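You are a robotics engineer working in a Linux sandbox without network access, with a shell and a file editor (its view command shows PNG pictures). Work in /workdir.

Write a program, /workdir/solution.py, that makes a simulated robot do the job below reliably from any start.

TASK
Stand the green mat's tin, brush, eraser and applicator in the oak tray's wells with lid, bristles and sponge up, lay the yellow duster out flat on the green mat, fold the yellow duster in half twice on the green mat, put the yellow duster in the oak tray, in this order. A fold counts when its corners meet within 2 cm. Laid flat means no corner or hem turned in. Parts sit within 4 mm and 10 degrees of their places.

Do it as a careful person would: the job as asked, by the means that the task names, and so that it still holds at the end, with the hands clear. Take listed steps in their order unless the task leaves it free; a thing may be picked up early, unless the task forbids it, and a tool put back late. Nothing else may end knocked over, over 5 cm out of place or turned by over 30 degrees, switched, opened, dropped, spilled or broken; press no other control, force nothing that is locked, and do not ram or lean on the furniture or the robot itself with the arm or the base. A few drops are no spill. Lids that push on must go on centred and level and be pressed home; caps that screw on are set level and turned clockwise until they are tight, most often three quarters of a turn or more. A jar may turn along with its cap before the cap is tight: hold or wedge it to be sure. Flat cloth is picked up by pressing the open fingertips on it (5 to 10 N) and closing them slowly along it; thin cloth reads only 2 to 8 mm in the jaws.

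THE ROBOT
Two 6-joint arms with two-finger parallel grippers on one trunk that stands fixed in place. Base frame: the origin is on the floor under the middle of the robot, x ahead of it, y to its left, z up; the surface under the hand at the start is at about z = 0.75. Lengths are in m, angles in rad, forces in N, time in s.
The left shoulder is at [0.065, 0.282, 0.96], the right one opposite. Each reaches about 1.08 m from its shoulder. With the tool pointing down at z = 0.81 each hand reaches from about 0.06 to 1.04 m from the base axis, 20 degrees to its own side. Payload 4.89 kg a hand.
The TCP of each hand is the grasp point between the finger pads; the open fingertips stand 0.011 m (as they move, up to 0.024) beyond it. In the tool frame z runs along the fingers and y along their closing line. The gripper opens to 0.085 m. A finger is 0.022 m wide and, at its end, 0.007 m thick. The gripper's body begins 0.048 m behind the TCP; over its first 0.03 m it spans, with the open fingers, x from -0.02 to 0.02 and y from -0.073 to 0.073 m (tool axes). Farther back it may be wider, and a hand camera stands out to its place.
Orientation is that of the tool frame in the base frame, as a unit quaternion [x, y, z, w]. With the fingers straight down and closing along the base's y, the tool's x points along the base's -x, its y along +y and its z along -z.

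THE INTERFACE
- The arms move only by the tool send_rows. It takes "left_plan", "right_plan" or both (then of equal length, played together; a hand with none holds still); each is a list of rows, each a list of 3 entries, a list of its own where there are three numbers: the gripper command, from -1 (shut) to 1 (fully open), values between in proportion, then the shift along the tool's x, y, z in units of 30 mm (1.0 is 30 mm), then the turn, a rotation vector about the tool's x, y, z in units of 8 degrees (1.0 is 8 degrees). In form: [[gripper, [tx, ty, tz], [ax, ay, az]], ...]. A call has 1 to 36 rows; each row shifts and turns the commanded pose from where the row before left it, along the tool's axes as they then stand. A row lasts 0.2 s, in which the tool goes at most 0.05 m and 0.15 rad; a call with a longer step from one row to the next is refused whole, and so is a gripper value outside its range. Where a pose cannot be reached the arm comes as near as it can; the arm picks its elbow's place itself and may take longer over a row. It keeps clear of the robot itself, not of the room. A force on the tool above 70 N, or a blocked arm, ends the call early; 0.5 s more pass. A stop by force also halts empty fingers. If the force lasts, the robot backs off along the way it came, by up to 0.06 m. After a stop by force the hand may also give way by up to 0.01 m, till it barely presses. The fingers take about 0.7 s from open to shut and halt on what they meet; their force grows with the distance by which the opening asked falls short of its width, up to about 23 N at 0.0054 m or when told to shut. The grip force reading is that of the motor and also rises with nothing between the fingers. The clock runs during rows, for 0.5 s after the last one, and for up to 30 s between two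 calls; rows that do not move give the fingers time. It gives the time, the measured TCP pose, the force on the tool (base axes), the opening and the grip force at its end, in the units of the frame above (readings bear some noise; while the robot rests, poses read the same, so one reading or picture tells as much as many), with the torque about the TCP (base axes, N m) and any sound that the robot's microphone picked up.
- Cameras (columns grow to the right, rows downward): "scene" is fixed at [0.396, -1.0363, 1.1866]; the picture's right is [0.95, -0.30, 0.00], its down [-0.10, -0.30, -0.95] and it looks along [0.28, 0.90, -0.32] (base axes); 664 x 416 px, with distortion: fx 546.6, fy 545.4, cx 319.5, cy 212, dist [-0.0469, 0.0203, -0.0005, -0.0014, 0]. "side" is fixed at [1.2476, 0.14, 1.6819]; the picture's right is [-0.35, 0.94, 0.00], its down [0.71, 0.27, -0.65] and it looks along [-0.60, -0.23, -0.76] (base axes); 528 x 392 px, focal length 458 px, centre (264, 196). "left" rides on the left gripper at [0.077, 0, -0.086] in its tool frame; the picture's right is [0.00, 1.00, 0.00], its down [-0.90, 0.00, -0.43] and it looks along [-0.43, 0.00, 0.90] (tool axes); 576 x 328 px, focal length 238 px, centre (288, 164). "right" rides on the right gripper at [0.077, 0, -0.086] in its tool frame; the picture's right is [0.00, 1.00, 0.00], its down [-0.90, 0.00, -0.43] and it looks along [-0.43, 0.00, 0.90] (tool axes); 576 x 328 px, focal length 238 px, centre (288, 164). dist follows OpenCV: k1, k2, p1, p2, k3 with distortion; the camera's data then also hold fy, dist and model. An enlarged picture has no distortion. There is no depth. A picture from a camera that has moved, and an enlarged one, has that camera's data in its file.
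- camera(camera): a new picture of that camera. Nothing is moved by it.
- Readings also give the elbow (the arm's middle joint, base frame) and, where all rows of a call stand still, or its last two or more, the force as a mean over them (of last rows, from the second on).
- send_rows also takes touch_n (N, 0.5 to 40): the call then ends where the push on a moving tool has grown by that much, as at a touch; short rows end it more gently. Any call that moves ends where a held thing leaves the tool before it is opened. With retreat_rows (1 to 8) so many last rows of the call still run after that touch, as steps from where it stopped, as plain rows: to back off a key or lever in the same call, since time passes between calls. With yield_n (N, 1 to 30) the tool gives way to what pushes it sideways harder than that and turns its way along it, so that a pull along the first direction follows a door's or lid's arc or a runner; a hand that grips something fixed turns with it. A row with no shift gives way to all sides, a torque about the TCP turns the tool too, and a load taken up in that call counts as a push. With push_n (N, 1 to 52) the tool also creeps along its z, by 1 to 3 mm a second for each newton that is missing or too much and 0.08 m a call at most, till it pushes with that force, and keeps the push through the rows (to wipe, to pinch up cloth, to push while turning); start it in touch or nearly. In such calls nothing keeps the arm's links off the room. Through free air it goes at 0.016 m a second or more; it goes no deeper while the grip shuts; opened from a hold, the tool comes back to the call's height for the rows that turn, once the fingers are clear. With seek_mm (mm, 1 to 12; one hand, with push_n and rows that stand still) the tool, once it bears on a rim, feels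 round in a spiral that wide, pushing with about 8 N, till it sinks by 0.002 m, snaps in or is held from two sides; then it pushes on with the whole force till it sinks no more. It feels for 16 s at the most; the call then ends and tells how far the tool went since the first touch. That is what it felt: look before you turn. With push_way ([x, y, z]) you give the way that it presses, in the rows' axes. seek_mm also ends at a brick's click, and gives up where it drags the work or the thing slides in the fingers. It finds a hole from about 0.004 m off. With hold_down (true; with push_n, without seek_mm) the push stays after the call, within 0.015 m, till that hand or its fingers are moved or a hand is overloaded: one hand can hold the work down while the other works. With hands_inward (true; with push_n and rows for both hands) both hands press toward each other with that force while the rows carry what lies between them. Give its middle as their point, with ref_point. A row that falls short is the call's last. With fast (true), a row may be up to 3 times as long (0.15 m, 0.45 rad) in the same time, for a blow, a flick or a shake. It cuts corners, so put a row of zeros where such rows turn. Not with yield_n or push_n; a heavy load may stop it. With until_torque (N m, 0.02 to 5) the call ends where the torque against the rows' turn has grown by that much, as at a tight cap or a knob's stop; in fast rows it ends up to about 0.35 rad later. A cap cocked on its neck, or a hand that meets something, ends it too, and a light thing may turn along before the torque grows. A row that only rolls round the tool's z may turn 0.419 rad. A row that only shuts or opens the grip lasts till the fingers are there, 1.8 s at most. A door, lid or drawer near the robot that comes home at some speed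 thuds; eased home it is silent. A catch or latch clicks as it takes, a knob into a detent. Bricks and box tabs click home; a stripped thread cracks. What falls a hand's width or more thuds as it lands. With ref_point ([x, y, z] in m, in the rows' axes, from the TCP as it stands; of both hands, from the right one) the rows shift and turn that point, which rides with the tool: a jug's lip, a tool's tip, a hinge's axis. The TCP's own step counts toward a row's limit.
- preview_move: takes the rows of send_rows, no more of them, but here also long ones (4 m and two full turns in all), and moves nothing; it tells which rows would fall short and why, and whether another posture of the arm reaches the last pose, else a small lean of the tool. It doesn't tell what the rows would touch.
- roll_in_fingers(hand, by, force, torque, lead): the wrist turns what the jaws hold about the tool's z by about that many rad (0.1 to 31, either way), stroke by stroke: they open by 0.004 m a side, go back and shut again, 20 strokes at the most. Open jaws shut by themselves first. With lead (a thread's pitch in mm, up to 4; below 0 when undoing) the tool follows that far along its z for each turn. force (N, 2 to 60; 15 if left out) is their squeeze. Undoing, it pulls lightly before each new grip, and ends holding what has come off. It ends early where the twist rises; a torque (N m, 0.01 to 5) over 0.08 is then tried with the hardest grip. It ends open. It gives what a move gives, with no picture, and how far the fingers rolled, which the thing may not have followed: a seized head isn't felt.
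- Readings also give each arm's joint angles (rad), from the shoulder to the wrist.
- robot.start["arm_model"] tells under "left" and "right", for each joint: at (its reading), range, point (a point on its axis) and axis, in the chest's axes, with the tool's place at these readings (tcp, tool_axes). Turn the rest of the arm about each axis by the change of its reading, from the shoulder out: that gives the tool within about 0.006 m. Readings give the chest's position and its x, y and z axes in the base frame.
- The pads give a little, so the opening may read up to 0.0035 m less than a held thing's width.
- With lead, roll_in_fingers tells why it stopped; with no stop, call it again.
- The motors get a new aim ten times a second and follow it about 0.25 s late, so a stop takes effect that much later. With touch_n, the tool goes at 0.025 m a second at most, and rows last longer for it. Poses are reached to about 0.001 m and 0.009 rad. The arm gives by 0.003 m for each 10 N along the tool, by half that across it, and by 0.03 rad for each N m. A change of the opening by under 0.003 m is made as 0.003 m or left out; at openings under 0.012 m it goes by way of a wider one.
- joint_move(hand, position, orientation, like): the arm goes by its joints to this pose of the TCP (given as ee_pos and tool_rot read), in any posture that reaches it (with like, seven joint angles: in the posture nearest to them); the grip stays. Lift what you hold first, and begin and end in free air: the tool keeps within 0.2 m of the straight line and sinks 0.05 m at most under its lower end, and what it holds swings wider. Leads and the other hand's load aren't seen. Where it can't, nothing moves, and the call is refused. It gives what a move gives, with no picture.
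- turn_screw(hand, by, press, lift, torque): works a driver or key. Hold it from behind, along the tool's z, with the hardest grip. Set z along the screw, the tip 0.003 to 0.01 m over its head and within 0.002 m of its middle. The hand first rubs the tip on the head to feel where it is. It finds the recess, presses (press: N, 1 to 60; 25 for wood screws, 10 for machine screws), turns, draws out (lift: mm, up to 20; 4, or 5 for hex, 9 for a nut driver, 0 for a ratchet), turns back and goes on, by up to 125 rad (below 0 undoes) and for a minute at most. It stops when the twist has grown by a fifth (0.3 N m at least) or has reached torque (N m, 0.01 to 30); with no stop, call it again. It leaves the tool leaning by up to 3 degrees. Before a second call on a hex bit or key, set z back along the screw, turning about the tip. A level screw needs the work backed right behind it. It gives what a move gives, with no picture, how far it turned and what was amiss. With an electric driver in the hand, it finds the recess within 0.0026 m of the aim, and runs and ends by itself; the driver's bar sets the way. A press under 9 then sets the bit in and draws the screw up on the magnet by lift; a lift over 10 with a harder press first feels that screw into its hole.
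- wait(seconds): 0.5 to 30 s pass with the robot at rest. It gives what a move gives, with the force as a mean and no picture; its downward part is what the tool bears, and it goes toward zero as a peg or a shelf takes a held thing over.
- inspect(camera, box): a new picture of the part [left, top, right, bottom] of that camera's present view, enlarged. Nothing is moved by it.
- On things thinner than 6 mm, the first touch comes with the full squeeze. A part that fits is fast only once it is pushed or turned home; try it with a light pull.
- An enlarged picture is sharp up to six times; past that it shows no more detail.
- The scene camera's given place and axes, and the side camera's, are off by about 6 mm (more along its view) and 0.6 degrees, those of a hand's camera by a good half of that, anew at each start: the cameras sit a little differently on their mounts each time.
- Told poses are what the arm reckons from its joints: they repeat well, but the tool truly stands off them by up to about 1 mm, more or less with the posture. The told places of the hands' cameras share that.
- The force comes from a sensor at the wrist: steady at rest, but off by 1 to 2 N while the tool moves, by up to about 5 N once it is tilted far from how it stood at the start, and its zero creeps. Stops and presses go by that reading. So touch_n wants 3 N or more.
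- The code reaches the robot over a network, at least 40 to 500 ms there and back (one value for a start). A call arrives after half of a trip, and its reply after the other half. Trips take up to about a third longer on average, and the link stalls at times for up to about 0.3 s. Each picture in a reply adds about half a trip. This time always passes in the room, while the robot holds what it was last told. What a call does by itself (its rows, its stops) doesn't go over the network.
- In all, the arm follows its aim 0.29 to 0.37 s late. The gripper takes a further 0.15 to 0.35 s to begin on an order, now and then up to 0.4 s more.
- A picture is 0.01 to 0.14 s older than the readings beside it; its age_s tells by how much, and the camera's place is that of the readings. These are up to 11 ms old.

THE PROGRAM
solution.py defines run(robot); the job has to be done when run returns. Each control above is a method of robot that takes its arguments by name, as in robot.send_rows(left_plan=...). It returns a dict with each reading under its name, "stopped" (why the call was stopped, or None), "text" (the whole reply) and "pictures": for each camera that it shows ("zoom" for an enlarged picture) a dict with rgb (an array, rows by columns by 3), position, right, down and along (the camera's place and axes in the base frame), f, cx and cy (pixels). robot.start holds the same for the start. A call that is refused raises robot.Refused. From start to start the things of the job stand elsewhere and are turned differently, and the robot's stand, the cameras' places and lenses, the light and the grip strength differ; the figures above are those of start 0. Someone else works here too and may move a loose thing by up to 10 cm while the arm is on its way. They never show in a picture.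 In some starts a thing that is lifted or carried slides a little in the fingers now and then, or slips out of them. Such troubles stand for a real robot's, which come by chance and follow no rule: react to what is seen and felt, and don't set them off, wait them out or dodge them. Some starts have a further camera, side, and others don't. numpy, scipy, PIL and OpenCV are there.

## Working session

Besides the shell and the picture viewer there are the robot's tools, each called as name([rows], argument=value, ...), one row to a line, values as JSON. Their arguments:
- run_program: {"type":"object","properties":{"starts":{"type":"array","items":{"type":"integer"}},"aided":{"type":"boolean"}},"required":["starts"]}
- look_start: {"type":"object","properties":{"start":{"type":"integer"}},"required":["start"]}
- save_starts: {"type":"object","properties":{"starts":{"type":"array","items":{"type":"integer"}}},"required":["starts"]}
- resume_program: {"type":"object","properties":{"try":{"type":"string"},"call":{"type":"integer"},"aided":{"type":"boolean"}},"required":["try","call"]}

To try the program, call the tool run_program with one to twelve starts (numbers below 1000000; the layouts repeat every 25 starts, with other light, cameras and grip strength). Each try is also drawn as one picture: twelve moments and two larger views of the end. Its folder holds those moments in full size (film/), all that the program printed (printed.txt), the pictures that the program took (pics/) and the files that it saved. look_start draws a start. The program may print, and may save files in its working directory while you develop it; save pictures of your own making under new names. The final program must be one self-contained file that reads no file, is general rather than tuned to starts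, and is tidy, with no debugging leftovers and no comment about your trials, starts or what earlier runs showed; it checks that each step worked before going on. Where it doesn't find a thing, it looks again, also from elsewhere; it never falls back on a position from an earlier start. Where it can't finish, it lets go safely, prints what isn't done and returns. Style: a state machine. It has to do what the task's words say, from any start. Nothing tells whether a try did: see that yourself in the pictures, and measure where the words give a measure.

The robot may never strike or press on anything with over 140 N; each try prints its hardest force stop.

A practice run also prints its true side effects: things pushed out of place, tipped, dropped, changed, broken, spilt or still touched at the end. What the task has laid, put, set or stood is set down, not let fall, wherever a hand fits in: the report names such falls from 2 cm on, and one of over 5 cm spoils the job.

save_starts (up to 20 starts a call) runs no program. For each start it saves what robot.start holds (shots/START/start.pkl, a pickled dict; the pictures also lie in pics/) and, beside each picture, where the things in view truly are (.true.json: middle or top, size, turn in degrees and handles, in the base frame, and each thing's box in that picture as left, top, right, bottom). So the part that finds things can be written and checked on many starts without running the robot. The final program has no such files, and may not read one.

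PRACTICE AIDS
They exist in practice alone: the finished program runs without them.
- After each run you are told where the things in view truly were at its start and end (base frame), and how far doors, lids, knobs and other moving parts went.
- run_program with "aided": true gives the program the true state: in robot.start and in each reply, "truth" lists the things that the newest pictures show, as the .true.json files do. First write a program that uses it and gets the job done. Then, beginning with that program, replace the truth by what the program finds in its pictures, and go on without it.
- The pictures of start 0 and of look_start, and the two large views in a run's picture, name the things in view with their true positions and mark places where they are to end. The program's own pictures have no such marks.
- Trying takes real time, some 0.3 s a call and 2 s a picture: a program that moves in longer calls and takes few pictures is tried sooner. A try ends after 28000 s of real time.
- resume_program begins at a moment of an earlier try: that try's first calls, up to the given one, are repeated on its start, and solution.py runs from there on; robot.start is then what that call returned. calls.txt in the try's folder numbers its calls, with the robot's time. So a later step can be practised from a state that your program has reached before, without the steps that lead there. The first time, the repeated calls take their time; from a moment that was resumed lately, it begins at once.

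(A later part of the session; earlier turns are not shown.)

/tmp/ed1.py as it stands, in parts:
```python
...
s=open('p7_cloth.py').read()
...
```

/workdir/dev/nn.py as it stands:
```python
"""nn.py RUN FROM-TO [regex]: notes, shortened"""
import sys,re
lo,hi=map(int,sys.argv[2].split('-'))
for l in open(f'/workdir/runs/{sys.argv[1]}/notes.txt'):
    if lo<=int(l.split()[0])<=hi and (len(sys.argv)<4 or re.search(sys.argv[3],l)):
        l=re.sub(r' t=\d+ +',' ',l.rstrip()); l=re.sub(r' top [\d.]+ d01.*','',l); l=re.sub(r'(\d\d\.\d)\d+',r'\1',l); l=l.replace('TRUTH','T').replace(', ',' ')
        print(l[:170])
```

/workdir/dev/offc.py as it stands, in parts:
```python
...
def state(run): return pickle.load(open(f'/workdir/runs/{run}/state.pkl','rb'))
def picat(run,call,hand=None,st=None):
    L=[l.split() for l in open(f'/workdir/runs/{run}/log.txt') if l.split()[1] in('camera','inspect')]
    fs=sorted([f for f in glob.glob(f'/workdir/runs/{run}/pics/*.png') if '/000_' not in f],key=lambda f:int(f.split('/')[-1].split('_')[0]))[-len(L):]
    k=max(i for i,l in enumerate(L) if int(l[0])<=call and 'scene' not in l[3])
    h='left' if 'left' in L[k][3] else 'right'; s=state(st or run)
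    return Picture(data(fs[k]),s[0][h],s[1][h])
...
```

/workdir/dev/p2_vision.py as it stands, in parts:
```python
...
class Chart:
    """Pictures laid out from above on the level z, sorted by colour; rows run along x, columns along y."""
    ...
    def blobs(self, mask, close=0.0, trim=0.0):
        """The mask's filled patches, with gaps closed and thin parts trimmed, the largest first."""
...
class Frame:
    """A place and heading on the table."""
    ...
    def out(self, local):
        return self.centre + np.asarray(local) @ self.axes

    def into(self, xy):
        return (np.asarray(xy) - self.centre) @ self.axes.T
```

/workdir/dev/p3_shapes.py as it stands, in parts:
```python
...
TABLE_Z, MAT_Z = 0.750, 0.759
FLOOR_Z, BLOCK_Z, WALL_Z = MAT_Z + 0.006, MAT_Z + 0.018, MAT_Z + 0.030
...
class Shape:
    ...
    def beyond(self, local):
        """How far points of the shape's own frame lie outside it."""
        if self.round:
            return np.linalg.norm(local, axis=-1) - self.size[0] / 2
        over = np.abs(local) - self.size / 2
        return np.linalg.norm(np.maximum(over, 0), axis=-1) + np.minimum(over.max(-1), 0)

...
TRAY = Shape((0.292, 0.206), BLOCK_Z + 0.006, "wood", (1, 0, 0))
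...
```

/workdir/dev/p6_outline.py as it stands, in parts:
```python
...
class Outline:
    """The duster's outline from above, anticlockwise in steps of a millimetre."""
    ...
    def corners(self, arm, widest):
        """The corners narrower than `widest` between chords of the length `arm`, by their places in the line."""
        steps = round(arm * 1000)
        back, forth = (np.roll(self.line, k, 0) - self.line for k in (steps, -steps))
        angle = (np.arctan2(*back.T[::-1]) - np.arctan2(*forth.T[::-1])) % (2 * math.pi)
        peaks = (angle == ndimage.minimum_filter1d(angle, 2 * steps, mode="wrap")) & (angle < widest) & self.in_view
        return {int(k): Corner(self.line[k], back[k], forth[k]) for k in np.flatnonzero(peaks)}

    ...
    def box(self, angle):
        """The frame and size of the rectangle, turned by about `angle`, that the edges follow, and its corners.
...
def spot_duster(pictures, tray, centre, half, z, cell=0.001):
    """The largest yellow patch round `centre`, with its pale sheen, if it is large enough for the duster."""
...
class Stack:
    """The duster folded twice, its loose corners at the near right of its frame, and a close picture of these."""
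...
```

View /tmp/m.png

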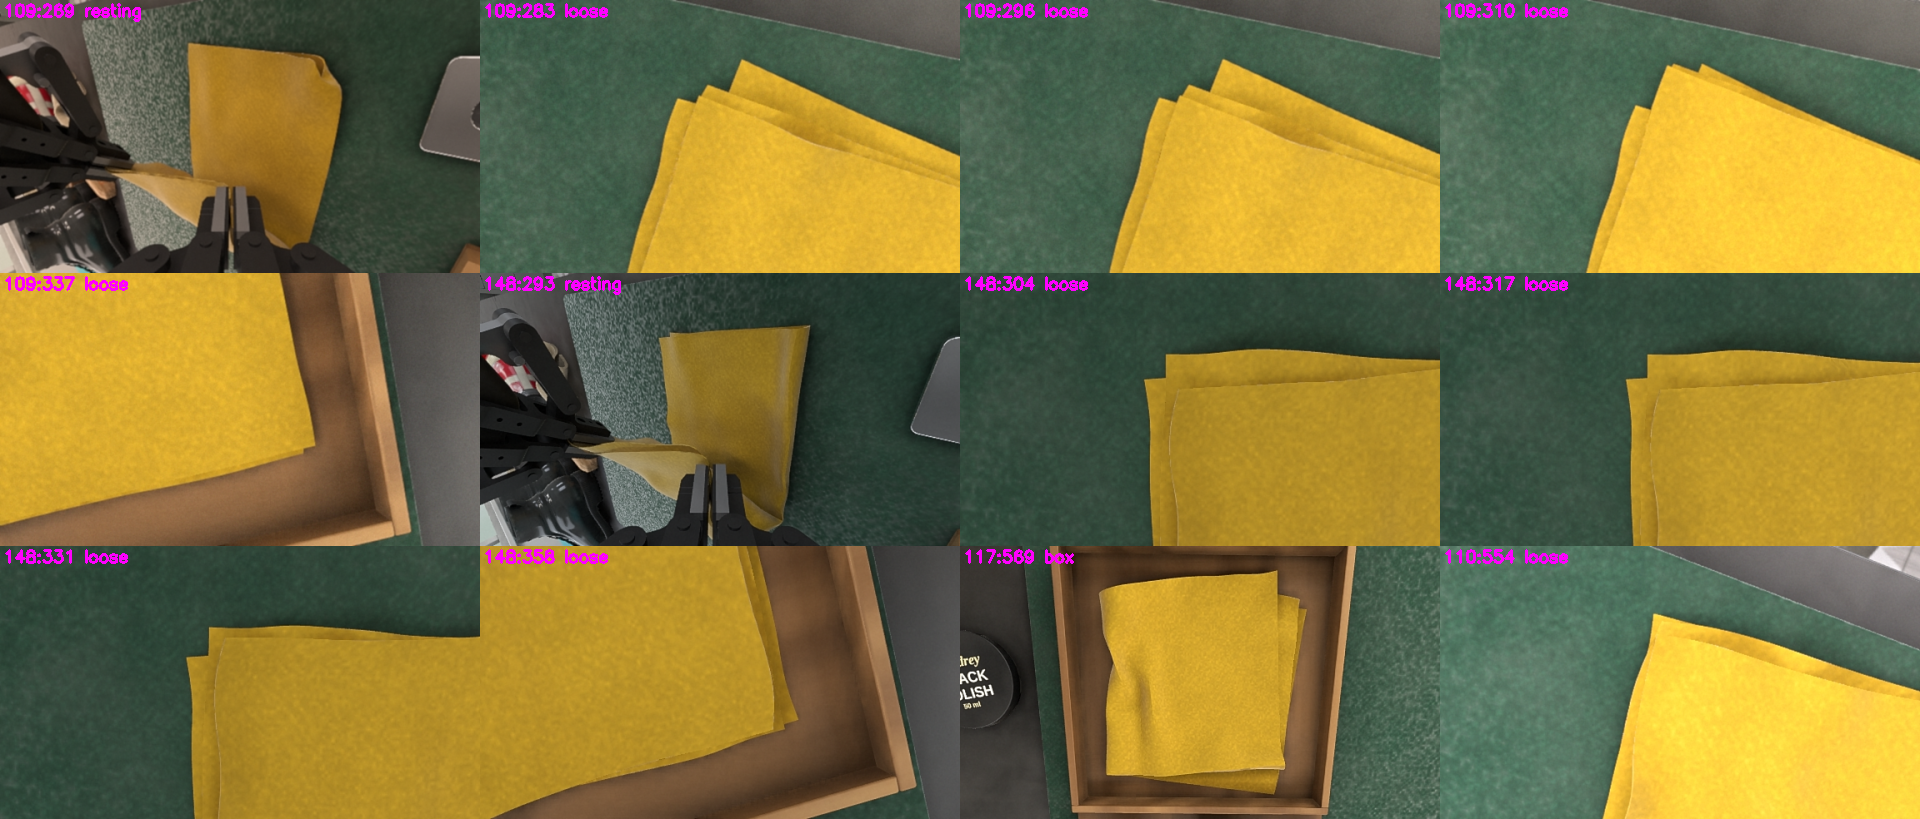

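```bash
cd /workdir/dev; cat > /tmp/s2.py <<'EOF'
import glob,json,sys,numpy as np,math,re
def arr(l): return np.array(json.loads(l[l.index('[['):l.index(']]')+2].replace(' ',',')),float)
for pat in sys.argv[1:]:
 for f in sorted(glob.glob('/workdir/runs/%s*/notes.txt'%pat)):
    T={}; last=None
    for l in open(f):
        w=l.split()
        if w[2]=='box': ang=math.radians(float(w[5]))
        if w[2]=='loose': short=l[l.index('['):l.index(']')+1]
        if w[2]=='TRUTH' and w[3]=='strip': S=arr(l); o=np.argsort(S[:,0]); near=sorted(o[:2],key=lambda i:-S[i,2]); far=[next(j for j in o[2:] if (j-i)%4 in(1,3)) for i in near]; order=[near[1],near[0],far[0],far[1]]
        if w[2]=='TRUTH' and w[3]=='loose': last=arr(l)
        if w[2]=='fold' and w[3]=='pinched': T={'before':(last,ang),'gap':w[5],'short':short}
        if w[2]=='sled': T['sled']=' '.join(w[3:6])
        if w[2]=='TRUTH' and w[3]=='pinched' and T: T['pin']=(arr(l),ang)
        if w[2]=='TRUTH' and w[3]=='in' and T:
            T['in']=(arr(l),math.pi/2)
            def rel(k):
                C,a=T[k]; C=C[order][:,:2]; C=C-C[3]; R=np.array([[math.cos(a),math.sin(a)],[-math.sin(a),math.cos(a)]]); return ' '.join('%d,%d'%tuple(np.round(R@c)) for c in C[:3])
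            print(f.split('/')[-2][:3],f.split('/')[-2][9:],T['sled'],'gap',T['gap'],'short',T['short'],'| before',rel('before'),'| pinched',rel('pin'),'| in',rel('in'),'| at',T['before'][0][0,:2]); T={}
EOF
./py /tmp/s2.py 084 086
```

```text
084 100 right -1.571 0 gap 0.0023 short [4.2 0] | before -10,2 -8,1 -2,5 | pinched -10,2 -9,1 1,4 | in -12,2 -13,1 1,4 | at [ 546. -317.]
084 100 right -1.571 0 gap 0.0087 short [0 8.35] | before 6,-5 2,2 14,-10 | pinched 5,-5 0,2 14,-10 | in 0,-3 1,2 12,-9 | at [ 523. -281.]
084 101 left -1.571 0.7496 gap 0.0037 short [0 6] | before 2,1 9,11 6,3 | pinched 1,2 6,10 6,4 | in 3,1 11,5 1,4 | at [ 680. -195.]
084 105 right -1.571 0.07692 gap 0.0099 short [0 0] | before 1,-5 1,-5 6,5 | pinched 1,-6 1,-6 8,4 | in 1,-5 2,-6 8,0 | at [ 533. -237.]
084 106 right -1.571 0.04615 gap 0.0036 short [6.025 0] | before -1,1 3,4 5,0 | pinched -2,1 1,4 7,0 | in 0,1 0,4 2,1 | at [ 590. -362.]
084 107 left -1.571 0.2154 gap 0.0028 short [4.15 0] | before 2,-5 6,-7 4,1 | pinched 0,-5 4,-6 7,1 | in 1,-4 2,-5 2,2 | at [ 583. -195.]
084 114 right -1.571 0.1231 gap 0.012 short [0 0] | before 0,4 -2,6 5,2 | pinched -5,4 -8,7 6,2 | in -4,4 -9,5 2,2 | at [ 585. -306.]
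084 114 right -1.571 0.1231 gap 0.0032 short [0 0] | before 3,-1 3,0 5,3 | pinched 2,-1 1,-2 7,3 | in 3,-2 1,-3 4,0 | at [ 583. -304.]
084 118 right 1.571 0.2462 gap 0.0048 short [5.425 6.325] | before 16,1 2,-7 3,-6 | pinched 14,0 -1,-7 5,-6 | in 15,2 1,-9 1,-5 | at [ 629. -300.]
084 120 right -1.571 0.1692 gap 0.0032 short [0 0] | before -14,4 -13,5 6,1 | pinched -18,2 -21,3 10,-1 | in -30,2 -30,3 5,0 | at [ 638. -377.]
086 108 right -1.571 0.04615 gap 0.0027 short [0 3.875] | before 3,0 1,3 8,-2 | pinched 0,0 -4,2 14,-2 | in 2,1 -1,1 3,0 | at [ 563. -362.]
086 109 right -1.571 0.04615 gap 0.0044 short [5.4 6.575] | before 3,-10 5,-11 22,-18 | pinched -6,-11 -5,-13 22,-18 | in -2,-12 -2,-17 2,-7 | at [ 544. -321.]
086 109 right -1.571 0.04615 gap 0.0032 short [5.975 0] | before 5,2 6,1 10,-1 | pinched 0,1 -3,1 11,0 | in 2,2 1,1 3,2 | at [ 572. -346.]
086 110 left -1.571 0.6442 gap 0.0016 short [6.875 0] | before 2,3 7,2 7,4 | pinched 0,2 3,1 18,2 | in 3,2 21,-12 17,2 | at [ 658. -223.]
086 111 right -1.571 0.04615 gap 0.0027 short [7.55 0] | before 2,0 7,0 1,2 | pinched -8,-2 -5,-2 5,1 | in -1,0 -1,-1 1,0 | at [ 566. -345.]
086 113 right -1.571 0 gap 0.0028 short [7.25 0] | before 8,-1 6,2 13,2 | pinched 7,0 3,2 17,2 | in 5,-1 3,0 13,1 | at [ 520. -308.]
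086 115 right 1.571 0.5385 gap 0.0051 short [7.25 0] | before -4,-1 -2,-4 0,3 | pinched -6,-2 -4,-4 2,4 | in -4,-1 -5,-1 0,3 | at [ 668. -266.]
086 117 left -1.571 0.6896 gap 0.0028 short [6.625 0] | before 2,0 7,-5 8,5 | pinched 2,-1 8,-7 12,4 | in 8,-5 26,-25 4,3 | at [ 666. -224.]
086 119 right 1.571 0.5385 gap 0.0029 short [8.45 0] | before -7,0 0,0 -3,3 | pinched -13,-1 -7,-2 5,1 | in -4,0 -2,1 1,0 | at [ 683. -270.]
086 128 right 1.571 0.5385 gap 0.0032 short [6.9 5.425] | before 1,1 2,1 2,0 | pinched 0,1 0,1 8,-2 | in -1,0 -4,0 1,0 | at [ 670. -271.]
086 148 right -1.571 0 gap 0.0032 short [5.4 9.275] | before -11,9 -6,14 -5,21 | pinched -18,4 -18,10 -3,21 | in -2,6 0,11 -2,16 | at [ 576. -420.]
```

```bash
cd /workdir/dev; ./py nn.py 086_start129 256-360 'box|hem|lay|STATE' | cut -c1-200; echo; ./py nn.py 086_start111 527-623 'box|hem|lay|STATE' | cut -c1-200
```

```text
256 T box [[762 -218 762] [921 -464 760] [677 -616 771] [578 -373 685]] open 0.91
256 hem 0.01531 0.2877 0.9 [0.9 -0.4594] [0.6789 -0.5994] [-0.535 0.8449]
256 hem 0.01366 0.2928 0.24 [0.7555 -0.2375] [0.8993 -0.4623] [-0.8423 -0.539]
256 lay True [-0.004648 -0.135] 25 0.2928
268 STATE lay_out
271 box [0.841 -0.4233] 24.8 [297.1 298.0] corners [[-8.412 0.3711] [-3.133 0.6802] [-14.5 -2.845] [-3.826 0.7801]] fill 0.9939
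272 T box [[653 -348 773] [781 -613 774] [1038 -498 760] [902 -241 759]] open 0.99
272 STATE smooth
285 box [0.8412 -0.4232] 24.7 [297.4 297.9] corners [[-2.684 1.978] [-3.368 0.603] [-15.2 -1.182] [-0.7084 0.06077]] fill 0.9966
286 T box [[648 -351 769] [775 -617 772] [1038 -498 760] [902 -241 759]] open 0.99
286 STATE smooth
299 box [0.8408 -0.4233] 24.7 [297.3 297.8] corners [[-1.593 1.612] [-2.673 -0.09582] [-15.2 -1.125] [0.3766 -0.2869]] fill 0.9967
300 T box [[648 -351 769] [775 -617 772] [1038 -498 760] [902 -241 759]] open 0.99
300 hem 0.005194 0.2931 0.9 [0.7757 -0.6024] [1.018 -0.4893] [-0.4237 0.9058]
300 hem 0.0319 0.2975 0.9 [0.8919 -0.2514] [1.016 -0.4927] [-0.8885 -0.4588]
300 STATE spread
334 STATE lay_out
340 box [0.7124 -0.4359] -20.9 [152.1 149.8] corners [[54.5 45.4] [70.2 68.4] [76.5 69.0] [63.7 82.7]] fill 2.026
341 T box [[797 -620 770] [905 -355 770] [642 -239 767] [880 -345 763]] open 0.53
341 hem 0.02887 0.288 0.9 [0.8876 -0.3624] [0.7879 -0.6047] [-0.9248 0.3804]
341 hem 0.01848 0.2951 0 [0.6408 -0.2598] [0.8886 -0.3648] [-0.3904 -0.9207]
341 lay False [-0.1046 -0.135] 25 0.2951
353 STATE lay_out
356 box [0.7508 -0.435] 22.2 [268.6 294.8] corners [[-0.133 -1.694] [-2.592 -1.533] [-5.41 -8.16] [16.0 -15.5]] fill 1.001
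357 T box [[925 -520 769] [706 -608 774] [560 -372 761] [816 -261 774]] open 0.91
357 hem 0.03526 0.2659 0.9 [0.6882 -0.6019] [0.9102 -0.5111] [-0.3786 0.9256]
357 hem 0.02369 0.2851 0.6 [0.8085 -0.2751] [0.9091 -0.5139] [-0.9215 -0.3883]
357 hem 0.04026 0.2793 0.9 [0.5796 -0.3785] [0.8114 -0.2763] [0.4035 -0.915]
357 hem 0.046 0.278 0.21 [0.5808 -0.3753] [0.6898 -0.6025] [0.9017 0.4324]
357 STATE spread

527 T box [[749 -157 760] [536 -319 780] [659 -545 772] [895 -410 760]] open 0.94
527 hem 0.03142 0.2762 0.9 [0.8751 -0.4029] [0.6585 -0.5281] [-0.5006 0.8657]
527 hem 0.01951 0.2923 0 [0.7413 -0.175] [0.8744 -0.4056] [-0.8661 -0.4999]
527 hem 0.04771 0.2683 0.06 [0.7452 -0.1759] [0.5436 -0.3102] [0.5542 -0.8324]
527 hem 0.05033 0.2755 0 [0.5438 -0.3092] [0.6618 -0.5291] [0.8811 0.4729]
527 lay True [-0.053 -0.1] 0 0.2923
539 STATE lay_out
542 box [0.6992 -0.3381] 0.969 [295.5 295.6] corners [[-8.113 -5.351] [-2.688 1.608] [-14.7 -6.771] [-9.633 0.8485]] fill 0.994
543 T box [[563 -195 775] [832 -206 771] [848 -487 760] [566 -479 777]] open 0.98
543 STATE smooth
559 box [0.6782 -0.3575] 0.8751 [293.5 295.6] corners [[-0.7903 -5.179] [-6.171 2.941] [-13.5 -6.751] [0.6774 -1.247]] fill 0.9974
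560 T box [[532 -215 770] [812 -226 772] [823 -508 760] [537 -501 773]] open 0.98
560 hem 0.01619 0.2866 0.9 [0.547 -0.4868] [0.8076 -0.4914] [0.0177 0.9998]
560 hem 0.02548 0.2896 0.51 [0.7975 -0.2306] [0.805 -0.4941] [-0.9996 -0.02822]
560 hem 0.02698 0.2836 0 [0.5414 -0.2283] [0.7989 -0.232] [-0.01427 -0.9999]
560 hem 0.01335 0.2885 0 [0.5438 -0.2259] [0.5485 -0.4883] [0.9998 0.01803]
560 lay True [-0.053 -0.1] 0 0.2896
573 STATE lay_out
576 box [0.6866 -0.3093] 8.599 [254.8 291.8] corners [[24.4 1.76] [-2.577 -1.89] [-7.608 5.967] [-15.3 3.877]] fill 1.021
577 T box [[786 -143 760] [595 -206 773] [573 -478 767] [833 -435 760]] open 0.86
577 hem 0.03217 0.2767 0.9 [0.569 -0.4611] [0.8163 -0.4203] [-0.1626 0.9867]
577 hem 0.01361 0.296 0.09 [0.7697 -0.1565] [0.8146 -0.4227] [-0.9861 -0.1663]
577 hem 0.07049 0.2311 0 [0.5692 -0.1899] [0.7718 -0.158] [0.1554 -0.9878]
577 hem 0.02532 0.3009 0 [0.5692 -0.1899] [0.5734 -0.4648] [0.9999 0.01518]
577 lay False [-0.02965 -0.135] 25 0.3009
589 STATE lay_out
592 box [0.7051 -0.3606] 33.9 [254.6 288.4] corners [[24.5 1.136] [-0.8122 -4.133] [-19.6 12.9] [-15.8 6.184]] fill 1.034
593 T box [[715 -179 759] [575 -312 772] [673 -563 766] [891 -406 760]] open 0.86
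593 hem 0.01745 0.2978 0 [0.5479 -0.3031] [0.6671 -0.5473] [0.8987 0.4386]
593 hem 0.02668 0.2796 0.9 [0.8691 -0.4004] [0.6614 -0.5459] [-0.5736 0.8191]
593 hem 0.03118 0.2971 0 [0.7028 -0.1896] [0.8685 -0.4041] [-0.7913 -0.6114]
593 hem 0.09242 0.2191 0 [0.7049 -0.1899] [0.548 -0.3026] [0.5834 -0.8122]
593 lay False [-0.02965 -0.135] 25 0.2971
605 STATE lay_out
608 box [0.7082 -0.3773] 28.1 [296.1 295.8] corners [[-11.6 -4.226] [-3.96 1.073] [-20.3 -15.5] [-6.328 2.192]] fill 0.9902
609 T box [[519 -313 773] [763 -212 769] [908 -442 760] [660 -564 774]] open 0.98
609 hem 0.02696 0.2798 0.9 [0.8872 -0.4333] [0.6614 -0.5494] [-0.4573 0.8893]
609 hem 0.02306 0.2952 0 [0.5322 -0.315] [0.6635 -0.55] [0.873 0.4877]
609 lay False [-0.02965 -0.135] 25 0.2952
621 STATE lay_out
```

```bash
cd /workdir/dev; ./py pb.py 5 384 086_start129:box:185-562 086_start111:box:505-623
```

```text
(no output)
```

View /tmp/m.png

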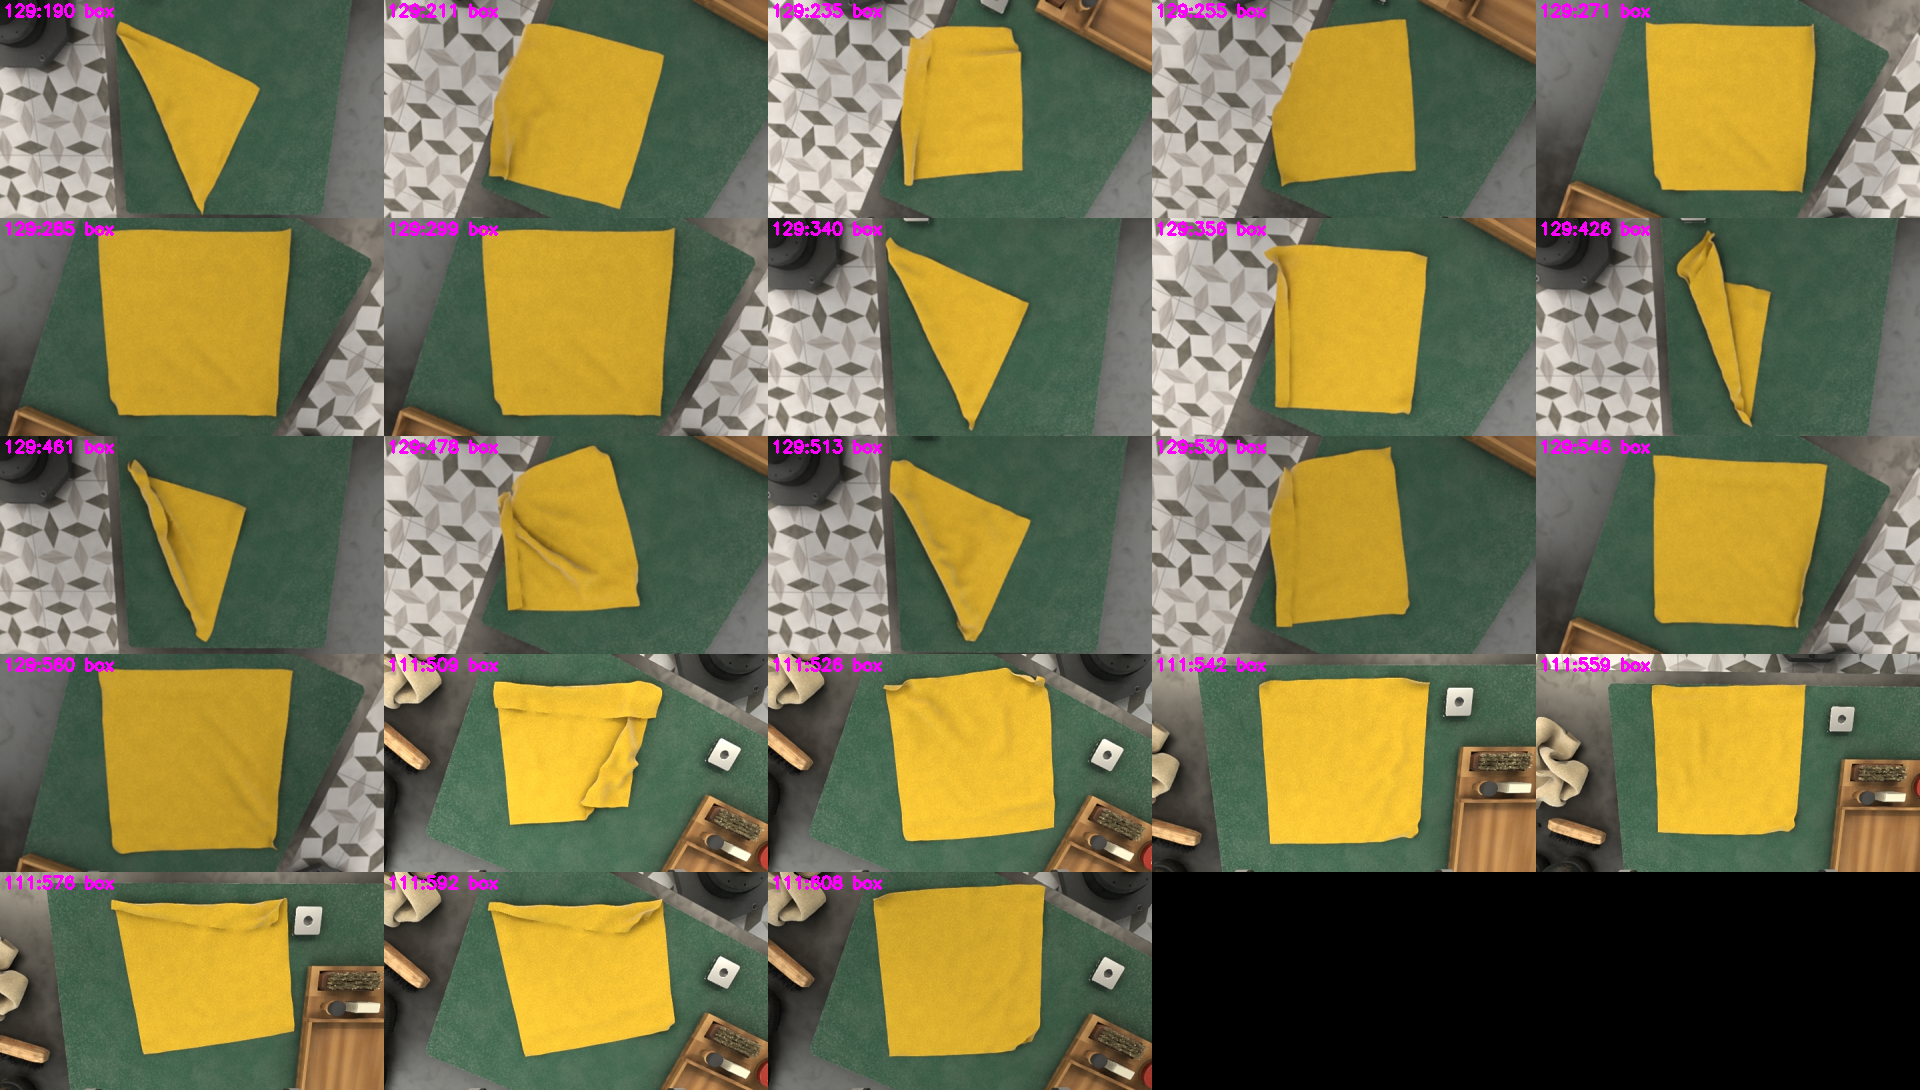

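```bash
cd /workdir/dev; cat p2_vision.py; cat offc.py | head -40
```

```text
from p1_motion import *  # build: drop


# ---------------------------------------------------------------- pictures

class Picture:
    """A hand camera's picture. `error` is the shift and turn by which the camera sits off its mount."""

    def __init__(self, data, error, balance=1.0, gap=OPEN):
        self.rgb = np.asarray(data["rgb"], np.float32)[..., :3] * np.float32(balance)
        self.f, self.middle = data["f"], np.array([data["cx"], data["cy"]])
        self.told = np.array(data["position"]), np.column_stack([data[k] for k in ("right", "down", "along")])
        self.correct(error)
        self.free = np.zeros(self.rgb.shape[:2], np.uint8)
        self.free[1:-1, 1:-1] = 1
        tip, inner = fingertip(gap) + 0.005, gap / 2 - 0.005
        pad = [(x, y, z) for x in (-0.016, 0.016) for y in (inner, inner + 0.023) for z in (tip, tip - 0.045)]
        link = [(x, y, z) for x in (-0.02, 0.02) for y, z in ((inner + 0.036, tip - 0.033), (0.085, -0.045))]
        for side in (-1, 1):
            for part in (pad, link + pad[1::2]):
                local = (np.array(part) * [1, side, 1] - CAMERA_AT) @ CAMERA_AXES
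                corners = np.int32(self.middle + self.f * local[:, :2] / local[:, 2:])
                cv2.fillConvexPoly(self.free, cv2.convexHull(corners), 0)

    def correct(self, error):
        position, axes = self.told
        self.position, self.axes = position + axes @ error[:3], axes @ turn(error[3:])

    def pixels(self, points):
        local = (np.asarray(points) - self.position) @ self.axes
        return self.middle + self.f * local[..., :2] / np.maximum(local[..., 2:], 1e-3)

    def rays(self, pixels):
        flat = (np.asarray(pixels) - self.middle) / self.f
        return np.concatenate([flat, np.ones_like(flat[..., :1])], -1) @ self.axes.T

    def ground(self, pixels, z):
        rays = self.rays(pixels)
        return self.position + rays * ((z - self.position[2]) / rays[..., 2])[..., None]

    def sample(self, points):
        """Colours at a grid of points, and which of these are in view, past the fingers."""
        columns, rows = np.moveaxis(np.clip(self.pixels(points) - 0.5, -9, 9999).astype(np.float32), -1, 0)
        return (cv2.remap(self.rgb, columns, rows, cv2.INTER_LINEAR, borderMode=cv2.BORDER_REPLICATE),
                cv2.remap(self.free, columns, rows, cv2.INTER_NEAREST) > 0)


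def white_balance(rgb):
    """Channel gains that make a room's commonest tint, that of its table, walls and floor, grey."""
    level = np.log(cv2.blur(rgb, (5, 5))[:200:3, ::3].reshape(-1, 3) + 4.0)
    tints, tint = level - level[:, 1:2], np.zeros(3)
    for window in (0.25, 0.15, 0.1, 0.1):
        tint = np.median(tints[np.abs(tints - tint).max(1) < window], 0)
    return np.exp(-tint)


def tints(rgb):
    """The log ratios of red and of blue to green, which the light changes little, and the green itself."""
    red, green, blue = np.moveaxis(np.log(cv2.GaussianBlur(rgb, (0, 0), 0.8) + 4.0), -1, 0)
    return red - green, blue - green, np.exp(green)


def is_yellow(warm, cool):
    return (cool < -0.58) & (warm > -0.05) & (warm < 0.5) & (cool + warm < -0.4)


class Chart:
    """Pictures laid out from above on the level z, sorted by colour; rows run along x, columns along y."""

    def __init__(self, pictures, centre, half, z, cell):
        self.origin, self.cell, self.z = np.asarray(centre)[:2] - half, cell, z
        shape = np.round(2 * np.ones(2) * half / cell).astype(int) + 1
        self.xy = self.place(np.moveaxis(np.indices(shape), 0, -1))
        self.rgb, self.seen = np.zeros((*shape, 3), np.float32), np.zeros(shape, bool)
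        for picture in pictures:
            rgb, seen = picture.sample(np.dstack([self.xy, np.full(shape, z)]))
            self.rgb[~self.seen] = rgb[~self.seen]
            self.seen |= seen
        seen, (warm, cool, light) = self.seen, tints(self.rgb)
        self.warm, self.cool, self.light = warm, cool, light
        self.green = seen & (warm < -0.11) & (cool < 0.0)
        self.red = seen & (warm > 0.55) & (cool > -0.35)
        self.yellow = seen & is_yellow(warm, cool)
        self.wood = seen & (warm > 0.11) & (warm < 0.55) & (cool < -0.18) & ~self.yellow
        self.grey = seen & (warm > -0.11) & (warm < 0.16) & (np.abs(cool + 0.03) < 0.2)
        usual = np.median(light[self.green]) if self.green.sum() > 200 else 80.0
        dim = cv2.GaussianBlur(light, (0, 0), 0.002 / cell) < 1.15 * usual
        darkest = cv2.erode(np.where(self.grey, cv2.blur(light, (3, 3)), 255), self.disc(0.012))
        self.pale = self.grey & (light > min(1.6 * usual, 200))
        self.black = self.grey & (light < 1.3 * darkest) & (light < 1.4 * usual)
        self.bare = self.green | (self.grey & dim)

    @property
    def bristly(self):
        level = np.uint8(40 * np.log(self.rgb[..., 1] + 8))
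        window = 2 * round(0.0045 / self.cell) + 1
        rough = cv2.GaussianBlur(25 * np.float32(cv2.absdiff(level, cv2.medianBlur(level, window))), (0, 0), window / 6)
        return self.seen & (cv2.medianBlur(np.uint8(np.clip(rough, 0, 255)), window) > 45) & ~self.green & ~self.red

    def place(self, index):
        return self.origin + self.cell * np.asarray(index, float)

    def value(self, layer, xy):
        index = np.moveaxis((np.asarray(xy) - self.origin) / self.cell, -1, 0)
        flat = ndimage.map_coordinates(layer.astype(np.float32), index.reshape(2, -1), order=1)
        return flat.reshape(index.shape[1:])

    def disc(self, radius):
        size = 2 * max(1, round(radius / self.cell)) + 1
        return cv2.getStructuringElement(cv2.MORPH_ELLIPSE, (size, size))

    def blobs(self, mask, close=0.0, trim=0.0):
        """The mask's filled patches, with gaps closed and thin parts trimmed, the largest first."""
        mask = mask.astype(np.uint8)
        if close:
            mask = cv2.morphologyEx(mask, cv2.MORPH_CLOSE, self.disc(close))
        mask = ndimage.binary_fill_holes(mask).astype(np.uint8)
        if trim:
            mask = cv2.morphologyEx(mask, cv2.MORPH_OPEN, self.disc(trim))
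        labels, count = ndimage.label(mask)
        order = np.argsort(-np.bincount(labels.ravel())[1:])[:12]
        return [Blob(self, labels == k + 1) for k in order] if count else []


class Blob:
    """A patch of a chart, with its outline and the smallest rectangle round it."""

    def __init__(self, chart, mask):
        self.chart, self.mask = chart, mask
        self.area = float(mask.sum()) * chart.cell ** 2
        self.centre = chart.xy[mask].mean(0)
        contour = max(cv2.findContours(mask.astype(np.uint8), cv2.RETR_EXTERNAL, cv2.CHAIN_APPROX_NONE)[0], key=len)
        self.outline = chart.place(contour[:, 0, ::-1])
        box = chart.place(cv2.boxPoints(cv2.minAreaRect(contour))[:, ::-1])
        short, long = sorted([box[1] - box[0], box[2] - box[1]], key=np.linalg.norm)
        self.frame = Frame(box.mean(0), heading(long))
        self.length, self.width = (float(np.linalg.norm(side)) + chart.cell for side in (long, short))
        self.whole = bool(ndimage.binary_erosion(chart.seen, iterations=2)[mask].all())


class Frame:
    """A place and heading on the table."""

    def __init__(self, centre, angle):
        self.centre, self.angle = np.array(centre, float), float(angle)
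        self.axes = np.array([along(angle), across(along(angle))])

    def out(self, local):
        return self.centre + np.asarray(local) @ self.axes

    def into(self, xy):
        return (np.asarray(xy) - self.centre) @ self.axes.T
from off import *
from p8_duster import *
import pickle,subprocess
def state(run): return pickle.load(open(f'/workdir/runs/{run}/state.pkl','rb'))
def picat(run,call,hand=None,st=None):
    L=[l.split() for l in open(f'/workdir/runs/{run}/log.txt') if l.split()[1] in('camera','inspect')]
    fs=sorted([f for f in glob.glob(f'/workdir/runs/{run}/pics/*.png') if '/000_' not in f],key=lambda f:int(f.split('/')[-1].split('_')[0]))[-len(L):]
    k=max(i for i,l in enumerate(L) if int(l[0])<=call and 'scene' not in l[3])
    h='left' if 'left' in L[k][3] else 'right'; s=state(st or run)
    return Picture(data(fs[k]),s[0][h],s[1][h])
def draw(o,marks=(),txt=''):
    ch=o.blob.chart; im=np.ascontiguousarray(np.clip(ch.rgb,0,255).astype(np.uint8))
    ix=lambda p:tuple(int(round(v)) for v in ((np.array(p)-ch.origin)/ch.cell)[::-1])
    for p in o.line[::2]: im[ix(p)[::-1]]=(255,0,0)
    for p,t in marks: cv2.circle(im,ix(p),3,(0,255,255),1); cv2.putText(im,t,ix(p),0,0.4,(255,255,255))
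    cv2.putText(im,txt,(3,15),0,0.5,(255,0,255),1)
    return im
```

```bash
cd /workdir/dev; cat > /tmp/v1.py <<'EOF'
from offc import *
import glob,json,sys,p6_outline
p6_outline.note=lambda *a:None
def arr(l): return np.array(json.loads(l[l.index('[['):l.index(']]')+2].replace(' ',',')),float)
ims=[]
for pat in sys.argv[1:]:
 for f in sorted(glob.glob('/workdir/runs/%s*/notes.txt'%pat)):
    run=f.split('/')[-2]; st=state(run); tray=Frame(*st[4]); prev=None
    for l in open(f):
        w=l.split()
        if w[2]=='box': bc=int(w[0]); c=np.array([float(w[3][1:]),float(w[4][:-1])]); ang=math.radians(float(w[5]))
        if w[2]=='loose': lc=int(w[0]); old=float(w[-1])
        if w[2]=='TRUTH' and w[3]=='loose':
            C=arr(l)
            if prev is not None and np.abs(C-prev).max()<2.5: continue
            prev=C
            z=(FLOOR_Z if TRAY.beyond(tray.into(c))<0 else MAT_Z)+0.002
            o=Outline(spot_duster([picat(run,bc)],tray,c,0.19,z)); frame,size,_=o.box(ang)
            pic=picat(run,lc); s=Stack(o,frame,size,pic)
            chart=Chart([pic],frame.out(0.02-size/2),0.06,z+0.002,0.0004)
            close=Outline(chart.blobs(chart.yellow)[0])
            tips=[k.point for k in close.corners(0.003,2.35).values() if (frame.into(k.point)+size/2).max()<0.045]
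            L=np.array([frame.into(p)-frame.into(s.corner) for p in tips])*1000
            s3=max(np.linalg.norm(a-b) for a in C for b in C); s2=max(np.linalg.norm((a-b)[:2]) for a in C for b in C)
            vis=max([np.linalg.norm(a-b) for a in L for b in L]+[0])
            Tl=(frame.into(C[:,:2]/1000)-frame.into(s.corner))*1000
            print(run[:3],run[9:],lc,'T' if z>.763 else 'M','true %d/%d'%(s3,s2),'old %d'%(s.spread*1000),'vis %d'%vis,'short',np.round(s.short*1000).astype(int).tolist(),'size',np.round(size*1000).astype(int).tolist(),'tips',np.round(L).astype(int).tolist(),'true',np.round(Tl).astype(int).tolist())
EOF
./py /tmp/v1.py 084 086 | sed 's/, /,/g'
```

```text
084 100 273 M true 8/7 old 7 vis 0 short [7,0] size [151,151] tips [[4,4]] true [[9,2],[4,4],[8,3],[10,8]]
084 100 294 M true 10/10 old 7 vis 0 short [4,0] size [147,149] tips [[3,4]] true [[13,2],[3,4],[5,3],[11,8]]
084 100 320 T true 16/15 old 4 vis 0 short [0,0] size [146,150] tips [[1,5]] true [[15,3],[3,5],[1,4],[16,7]]
084 100 539 M true 25/23 old 25 vis 8 short [26,0] size [157,151] tips [[2,9],[8,3]] true [[8,2],[1,10],[24,3],[24,11]]
084 100 553 M true 18/17 old 14 vis 15 short [13,7] size [156,153] tips [[1,9],[14,1]] true [[13,0],[0,8],[17,2],[13,11]]
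084 100 567 M true 16/16 old 12 vis 15 short [10,7] size [155,152] tips [[1,9],[14,0]] true [[14,0],[1,8],[16,2],[10,11]]
084 100 602 M true 18/17 old 12 vis 15 short [0,9] size [152,151] tips [[3,9],[8,5],[16,0]] true [[15,-1],[2,10],[7,4],[3,12]]
084 100 628 T true 16/15 old 7 vis 13 short [0,7] size [151,151] tips [[2,6],[14,1]] true [[14,1],[2,9],[2,6],[4,10]]
084 101 495 M true 32/26 old 6 vis 0 short [0,0] size [153,152] tips [[2,5]] true [[24,18],[4,7],[1,6],[4,13]]
084 101 509 M true 24/16 old 6 vis 0 short [0,0] size [153,152] tips [[1,4]] true [[13,16],[4,6],[1,5],[5,11]]
084 101 530 M true 22/14 old 6 vis 0 short [0,6] size [149,150] tips [[2,4]] true [[11,16],[4,5],[2,4],[8,7]]
084 101 557 T true 22/15 old 5 vis 0 short [0,0] size [149,152] tips [[1,4]] true [[14,9],[4,4],[1,2],[2,6]]
084 101 572 T true 22/15 old 6 vis 0 short [0,0] size [148,152] tips [[1,4]] true [[14,10],[4,5],[1,3],[1,7]]
084 105 344 M true 18/17 old 16 vis 8 short [17,0] size [151,155] tips [[1,9],[8,4]] true [[4,16],[16,3],[7,5],[1,10]]
084 105 358 M true 12/11 old 10 vis 6 short [6,4] size [152,155] tips [[1,9],[6,4]] true [[5,16],[5,5],[4,5],[-1,9]]
084 105 379 M true 12/11 old 6 vis 0 short [0,0] size [149,153] tips [[4,4]] true [[7,14],[2,4],[2,4],[1,9]]
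084 105 405 T true 10/8 old 6 vis 0 short [0,3] size [150,153] tips [[3,4]] true [[8,10],[3,4],[1,5],[0,8]]
084 106 279 M true 10/8 old 8 vis 0 short [8,0] size [152,152] tips [[2,6]] true [[2,5],[3,6],[10,6],[5,7]]
084 106 300 M true 8/6 old 9 vis 0 short [6,0] size [150,150] tips [[4,6]] true [[4,4],[3,5],[7,8],[9,4]]
084 106 327 T true 7/4 old 9 vis 0 short [0,6] size [148,149] tips [[4,4]] true [[3,3],[3,4],[4,7],[5,4]]
084 107 384 M true 13/13 old 7 vis 6 short [6,0] size [151,153] tips [[0,8],[4,3]] true [[0,7],[3,3],[10,1],[2,12]]
084 107 405 M true 10/9 old 7 vis 5 short [4,0] size [149,152] tips [[4,3],[1,8]] true [[1,8],[3,3],[8,1],[5,9]]
084 107 431 T true 9/8 old 5 vis 0 short [0,0] size [148,153] tips [[4,0]] true [[1,5],[2,1],[4,-1],[3,7]]
084 114 329 M true 11/8 old 7 vis 0 short [7,0] size [152,150] tips [[1,2]] true [[1,2],[3,5],[7,6],[4,5]]
084 114 350 M true 10/8 old 7 vis 6 short [0,0] size [149,148] tips [[3,7],[6,1]] true [[6,1],[6,5],[4,6],[11,3]]
084 114 376 T true 9/7 old 6 vis 8 short [0,0] size [150,149] tips [[0,7],[7,3]] true [[6,2],[2,5],[1,6],[8,4]]
084 114 515 M true 14/10 old 10 vis 0 short [10,0] size [151,154] tips [[1,5]] true [[12,6],[3,10],[2,4],[7,5]]
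084 114 536 M true 11/5 old 5 vis 0 short [0,0] size [149,152] tips [[3,5]] true [[6,5],[8,8],[3,5],[6,4]]
084 114 562 T true 13/5 old 5 vis 0 short [0,0] size [148,151] tips [[2,5]] true [[2,5],[6,8],[1,7],[4,6]]
084 114 576 T true 12/5 old 4 vis 0 short [2,0] size [147,151] tips [[2,5]] true [[3,5],[6,8],[1,6],[4,6]]
084 118 484 M true 20/20 old 14 vis 7 short [9,7] size [153,153] tips [[2,16],[6,10]] true [[2,15],[6,9],[9,8],[22,16]]
084 118 505 M true 17/16 old 10 vis 8 short [5,7] size [151,151] tips [[1,15],[4,7]] true [[2,15],[5,9],[4,8],[18,16]]
084 118 531 T true 18/18 old 7 vis 0 short [0,0] size [150,154] tips [[1,5]] true [[2,14],[3,9],[1,5],[17,14]]
084 120 431 M true 19/11 old 12 vis 7 short [6,0] size [154,151] tips [[5,8],[11,3]] true [[11,10],[7,8],[11,3],[17,5]]
084 120 452 M true 23/20 old 12 vis 0 short [0,0] size [156,150] tips [[5,7]] true [[6,7],[5,6],[19,2],[25,3]]
084 120 479 T true 36/35 old 25 vis 0 short [0,0] size [163,151] tips [[2,8]] true [[3,7],[4,6],[33,3],[38,2]]
086 102 358 M true 13/12 old 9 vis 10 short [9,0] size [152,153] tips [[3,4],[13,1]] true [[4,6],[3,5],[13,2],[4,10]]
086 108 306 M true 11/8 old 5 vis 0 short [0,4] size [150,151] tips [[2,3]] true [[1,4],[4,4],[2,7],[9,2]]
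086 108 346 T true 8/3 old 5 vis 0 short [0,0] size [150,151] tips [[4,3]] true [[4,3],[5,4],[4,4],[7,3]]
086 109 283 M true 26/26 old 24 vis 27 short [16,8] size [158,153] tips [[0,20],[12,11],[20,1]] true [[0,19],[12,10],[17,8],[20,1]]
086 109 310 M true 28/28 old 13 vis 28 short [4,7] size [154,154] tips [[0,20],[4,8],[22,1]] true [[0,19],[4,10],[5,8],[22,1]]
086 109 337 T true 17/17 old 8 vis 0 short [0,0] size [152,154] tips [[3,2]] true [[3,19],[1,6],[3,2],[5,12]]
086 109 516 M true 14/10 old 9 vis 0 short [7,7] size [153,151] tips [[1,4]] true [[8,6],[6,6],[1,3],[11,3]]
086 109 556 T true 14/3 old 3 vis 0 short [0,0] size [150,151] tips [[3,3]] true [[3,5],[5,6],[2,4],[5,6]]
086 110 541 M true 10/8 old 8 vis 0 short [7,5] size [154,152] tips [[3,3]] true [[9,7],[9,8],[2,4],[4,6]]
086 111 294 M true 8/7 old 7 vis 0 short [7,0] size [150,150] tips [[1,5]] true [[2,4],[4,4],[9,3],[3,6]]
086 111 334 T true 6/2 old 4 vis 0 short [0,0] size [149,151] tips [] true [[2,4],[2,4],[3,3],[4,4]]
086 113 300 M true 13/13 old 8 vis 0 short [8,2] size [152,150] tips [[0,3]] true [[5,6],[8,2],[0,2],[13,4]]
086 113 339 T true 13/13 old 6 vis 0 short [4,0] size [150,150] tips [[-2,5]] true [[1,5],[2,4],[-3,4],[10,6]]
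086 115 299 M true 6/6 old 9 vis 0 short [8,0] size [152,152] tips [] true [[8,5],[4,4],[6,2],[8,8]]
086 115 312 M true 8/7 old 8 vis 0 short [7,0] size [152,152] tips [[6,2]] true [[7,6],[3,5],[5,2],[7,9]]
086 115 342 T true 17/5 old 5 vis 0 short [0,1] size [147,152] tips [[0,3]] true [[8,7],[4,7],[4,7],[8,9]]
086 115 357 T true 8/7 old 5 vis 0 short [0,0] size [148,152] tips [[2,3]] true [[7,8],[4,7],[3,3],[7,10]]
086 115 372 T true 8/7 old 4 vis 0 short [0,0] size [148,152] tips [[2,3]] true [[7,7],[3,7],[3,3],[7,9]]
086 117 534 M true 13/9 old 11 vis 8 short [9,7] size [153,153] tips [[1,8],[8,3]] true [[9,3],[9,11],[1,7],[4,7]]
086 119 316 M true 8/7 old 8 vis 0 short [8,0] size [152,151] tips [[1,6]] true [[9,7],[2,7],[9,7],[6,10]]
086 119 359 T true 13/6 old 9 vis 0 short [0,0] size [146,151] tips [[1,7]] true [[8,7],[3,8],[5,7],[9,6]]
086 119 374 T true 7/6 old 6 vis 0 short [0,0] size [148,151] tips [[1,5]] true [[6,7],[2,5],[5,4],[8,8]]
086 119 559 M true 9/6 old 8 vis 6 short [5,6] size [152,150] tips [[2,6],[6,2]] true [[3,8],[2,7],[5,8],[6,3]]
086 128 278 M true 9/2 old 9 vis 0 short [7,6] size [152,150] tips [[5,3]] true [[5,4],[6,5],[7,5],[7,4]]
086 128 321 T true 14/6 old 7 vis 0 short [0,0] size [147,150] tips [[1,5]] true [[7,6],[6,6],[3,7],[9,6]]
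086 128 336 T true 10/6 old 5 vis 0 short [0,0] size [149,150] tips [[1,4]] true [[5,5],[5,5],[2,5],[8,4]]
086 148 304 M true 21/21 old 14 vis 11 short [15,0] size [154,153] tips [[3,8],[12,0]] true [[12,-1],[3,8],[16,12],[7,21]]
086 148 331 M true 21/21 old 12 vis 12 short [5,9] size [152,153] tips [[2,8],[12,0]] true [[12,-1],[2,8],[6,14],[7,21]]
086 148 358 T true 15/15 old 7 vis 0 short [0,5] size [151,152] tips [[5,1]] true [[5,0],[3,5],[5,10],[3,15]]
```

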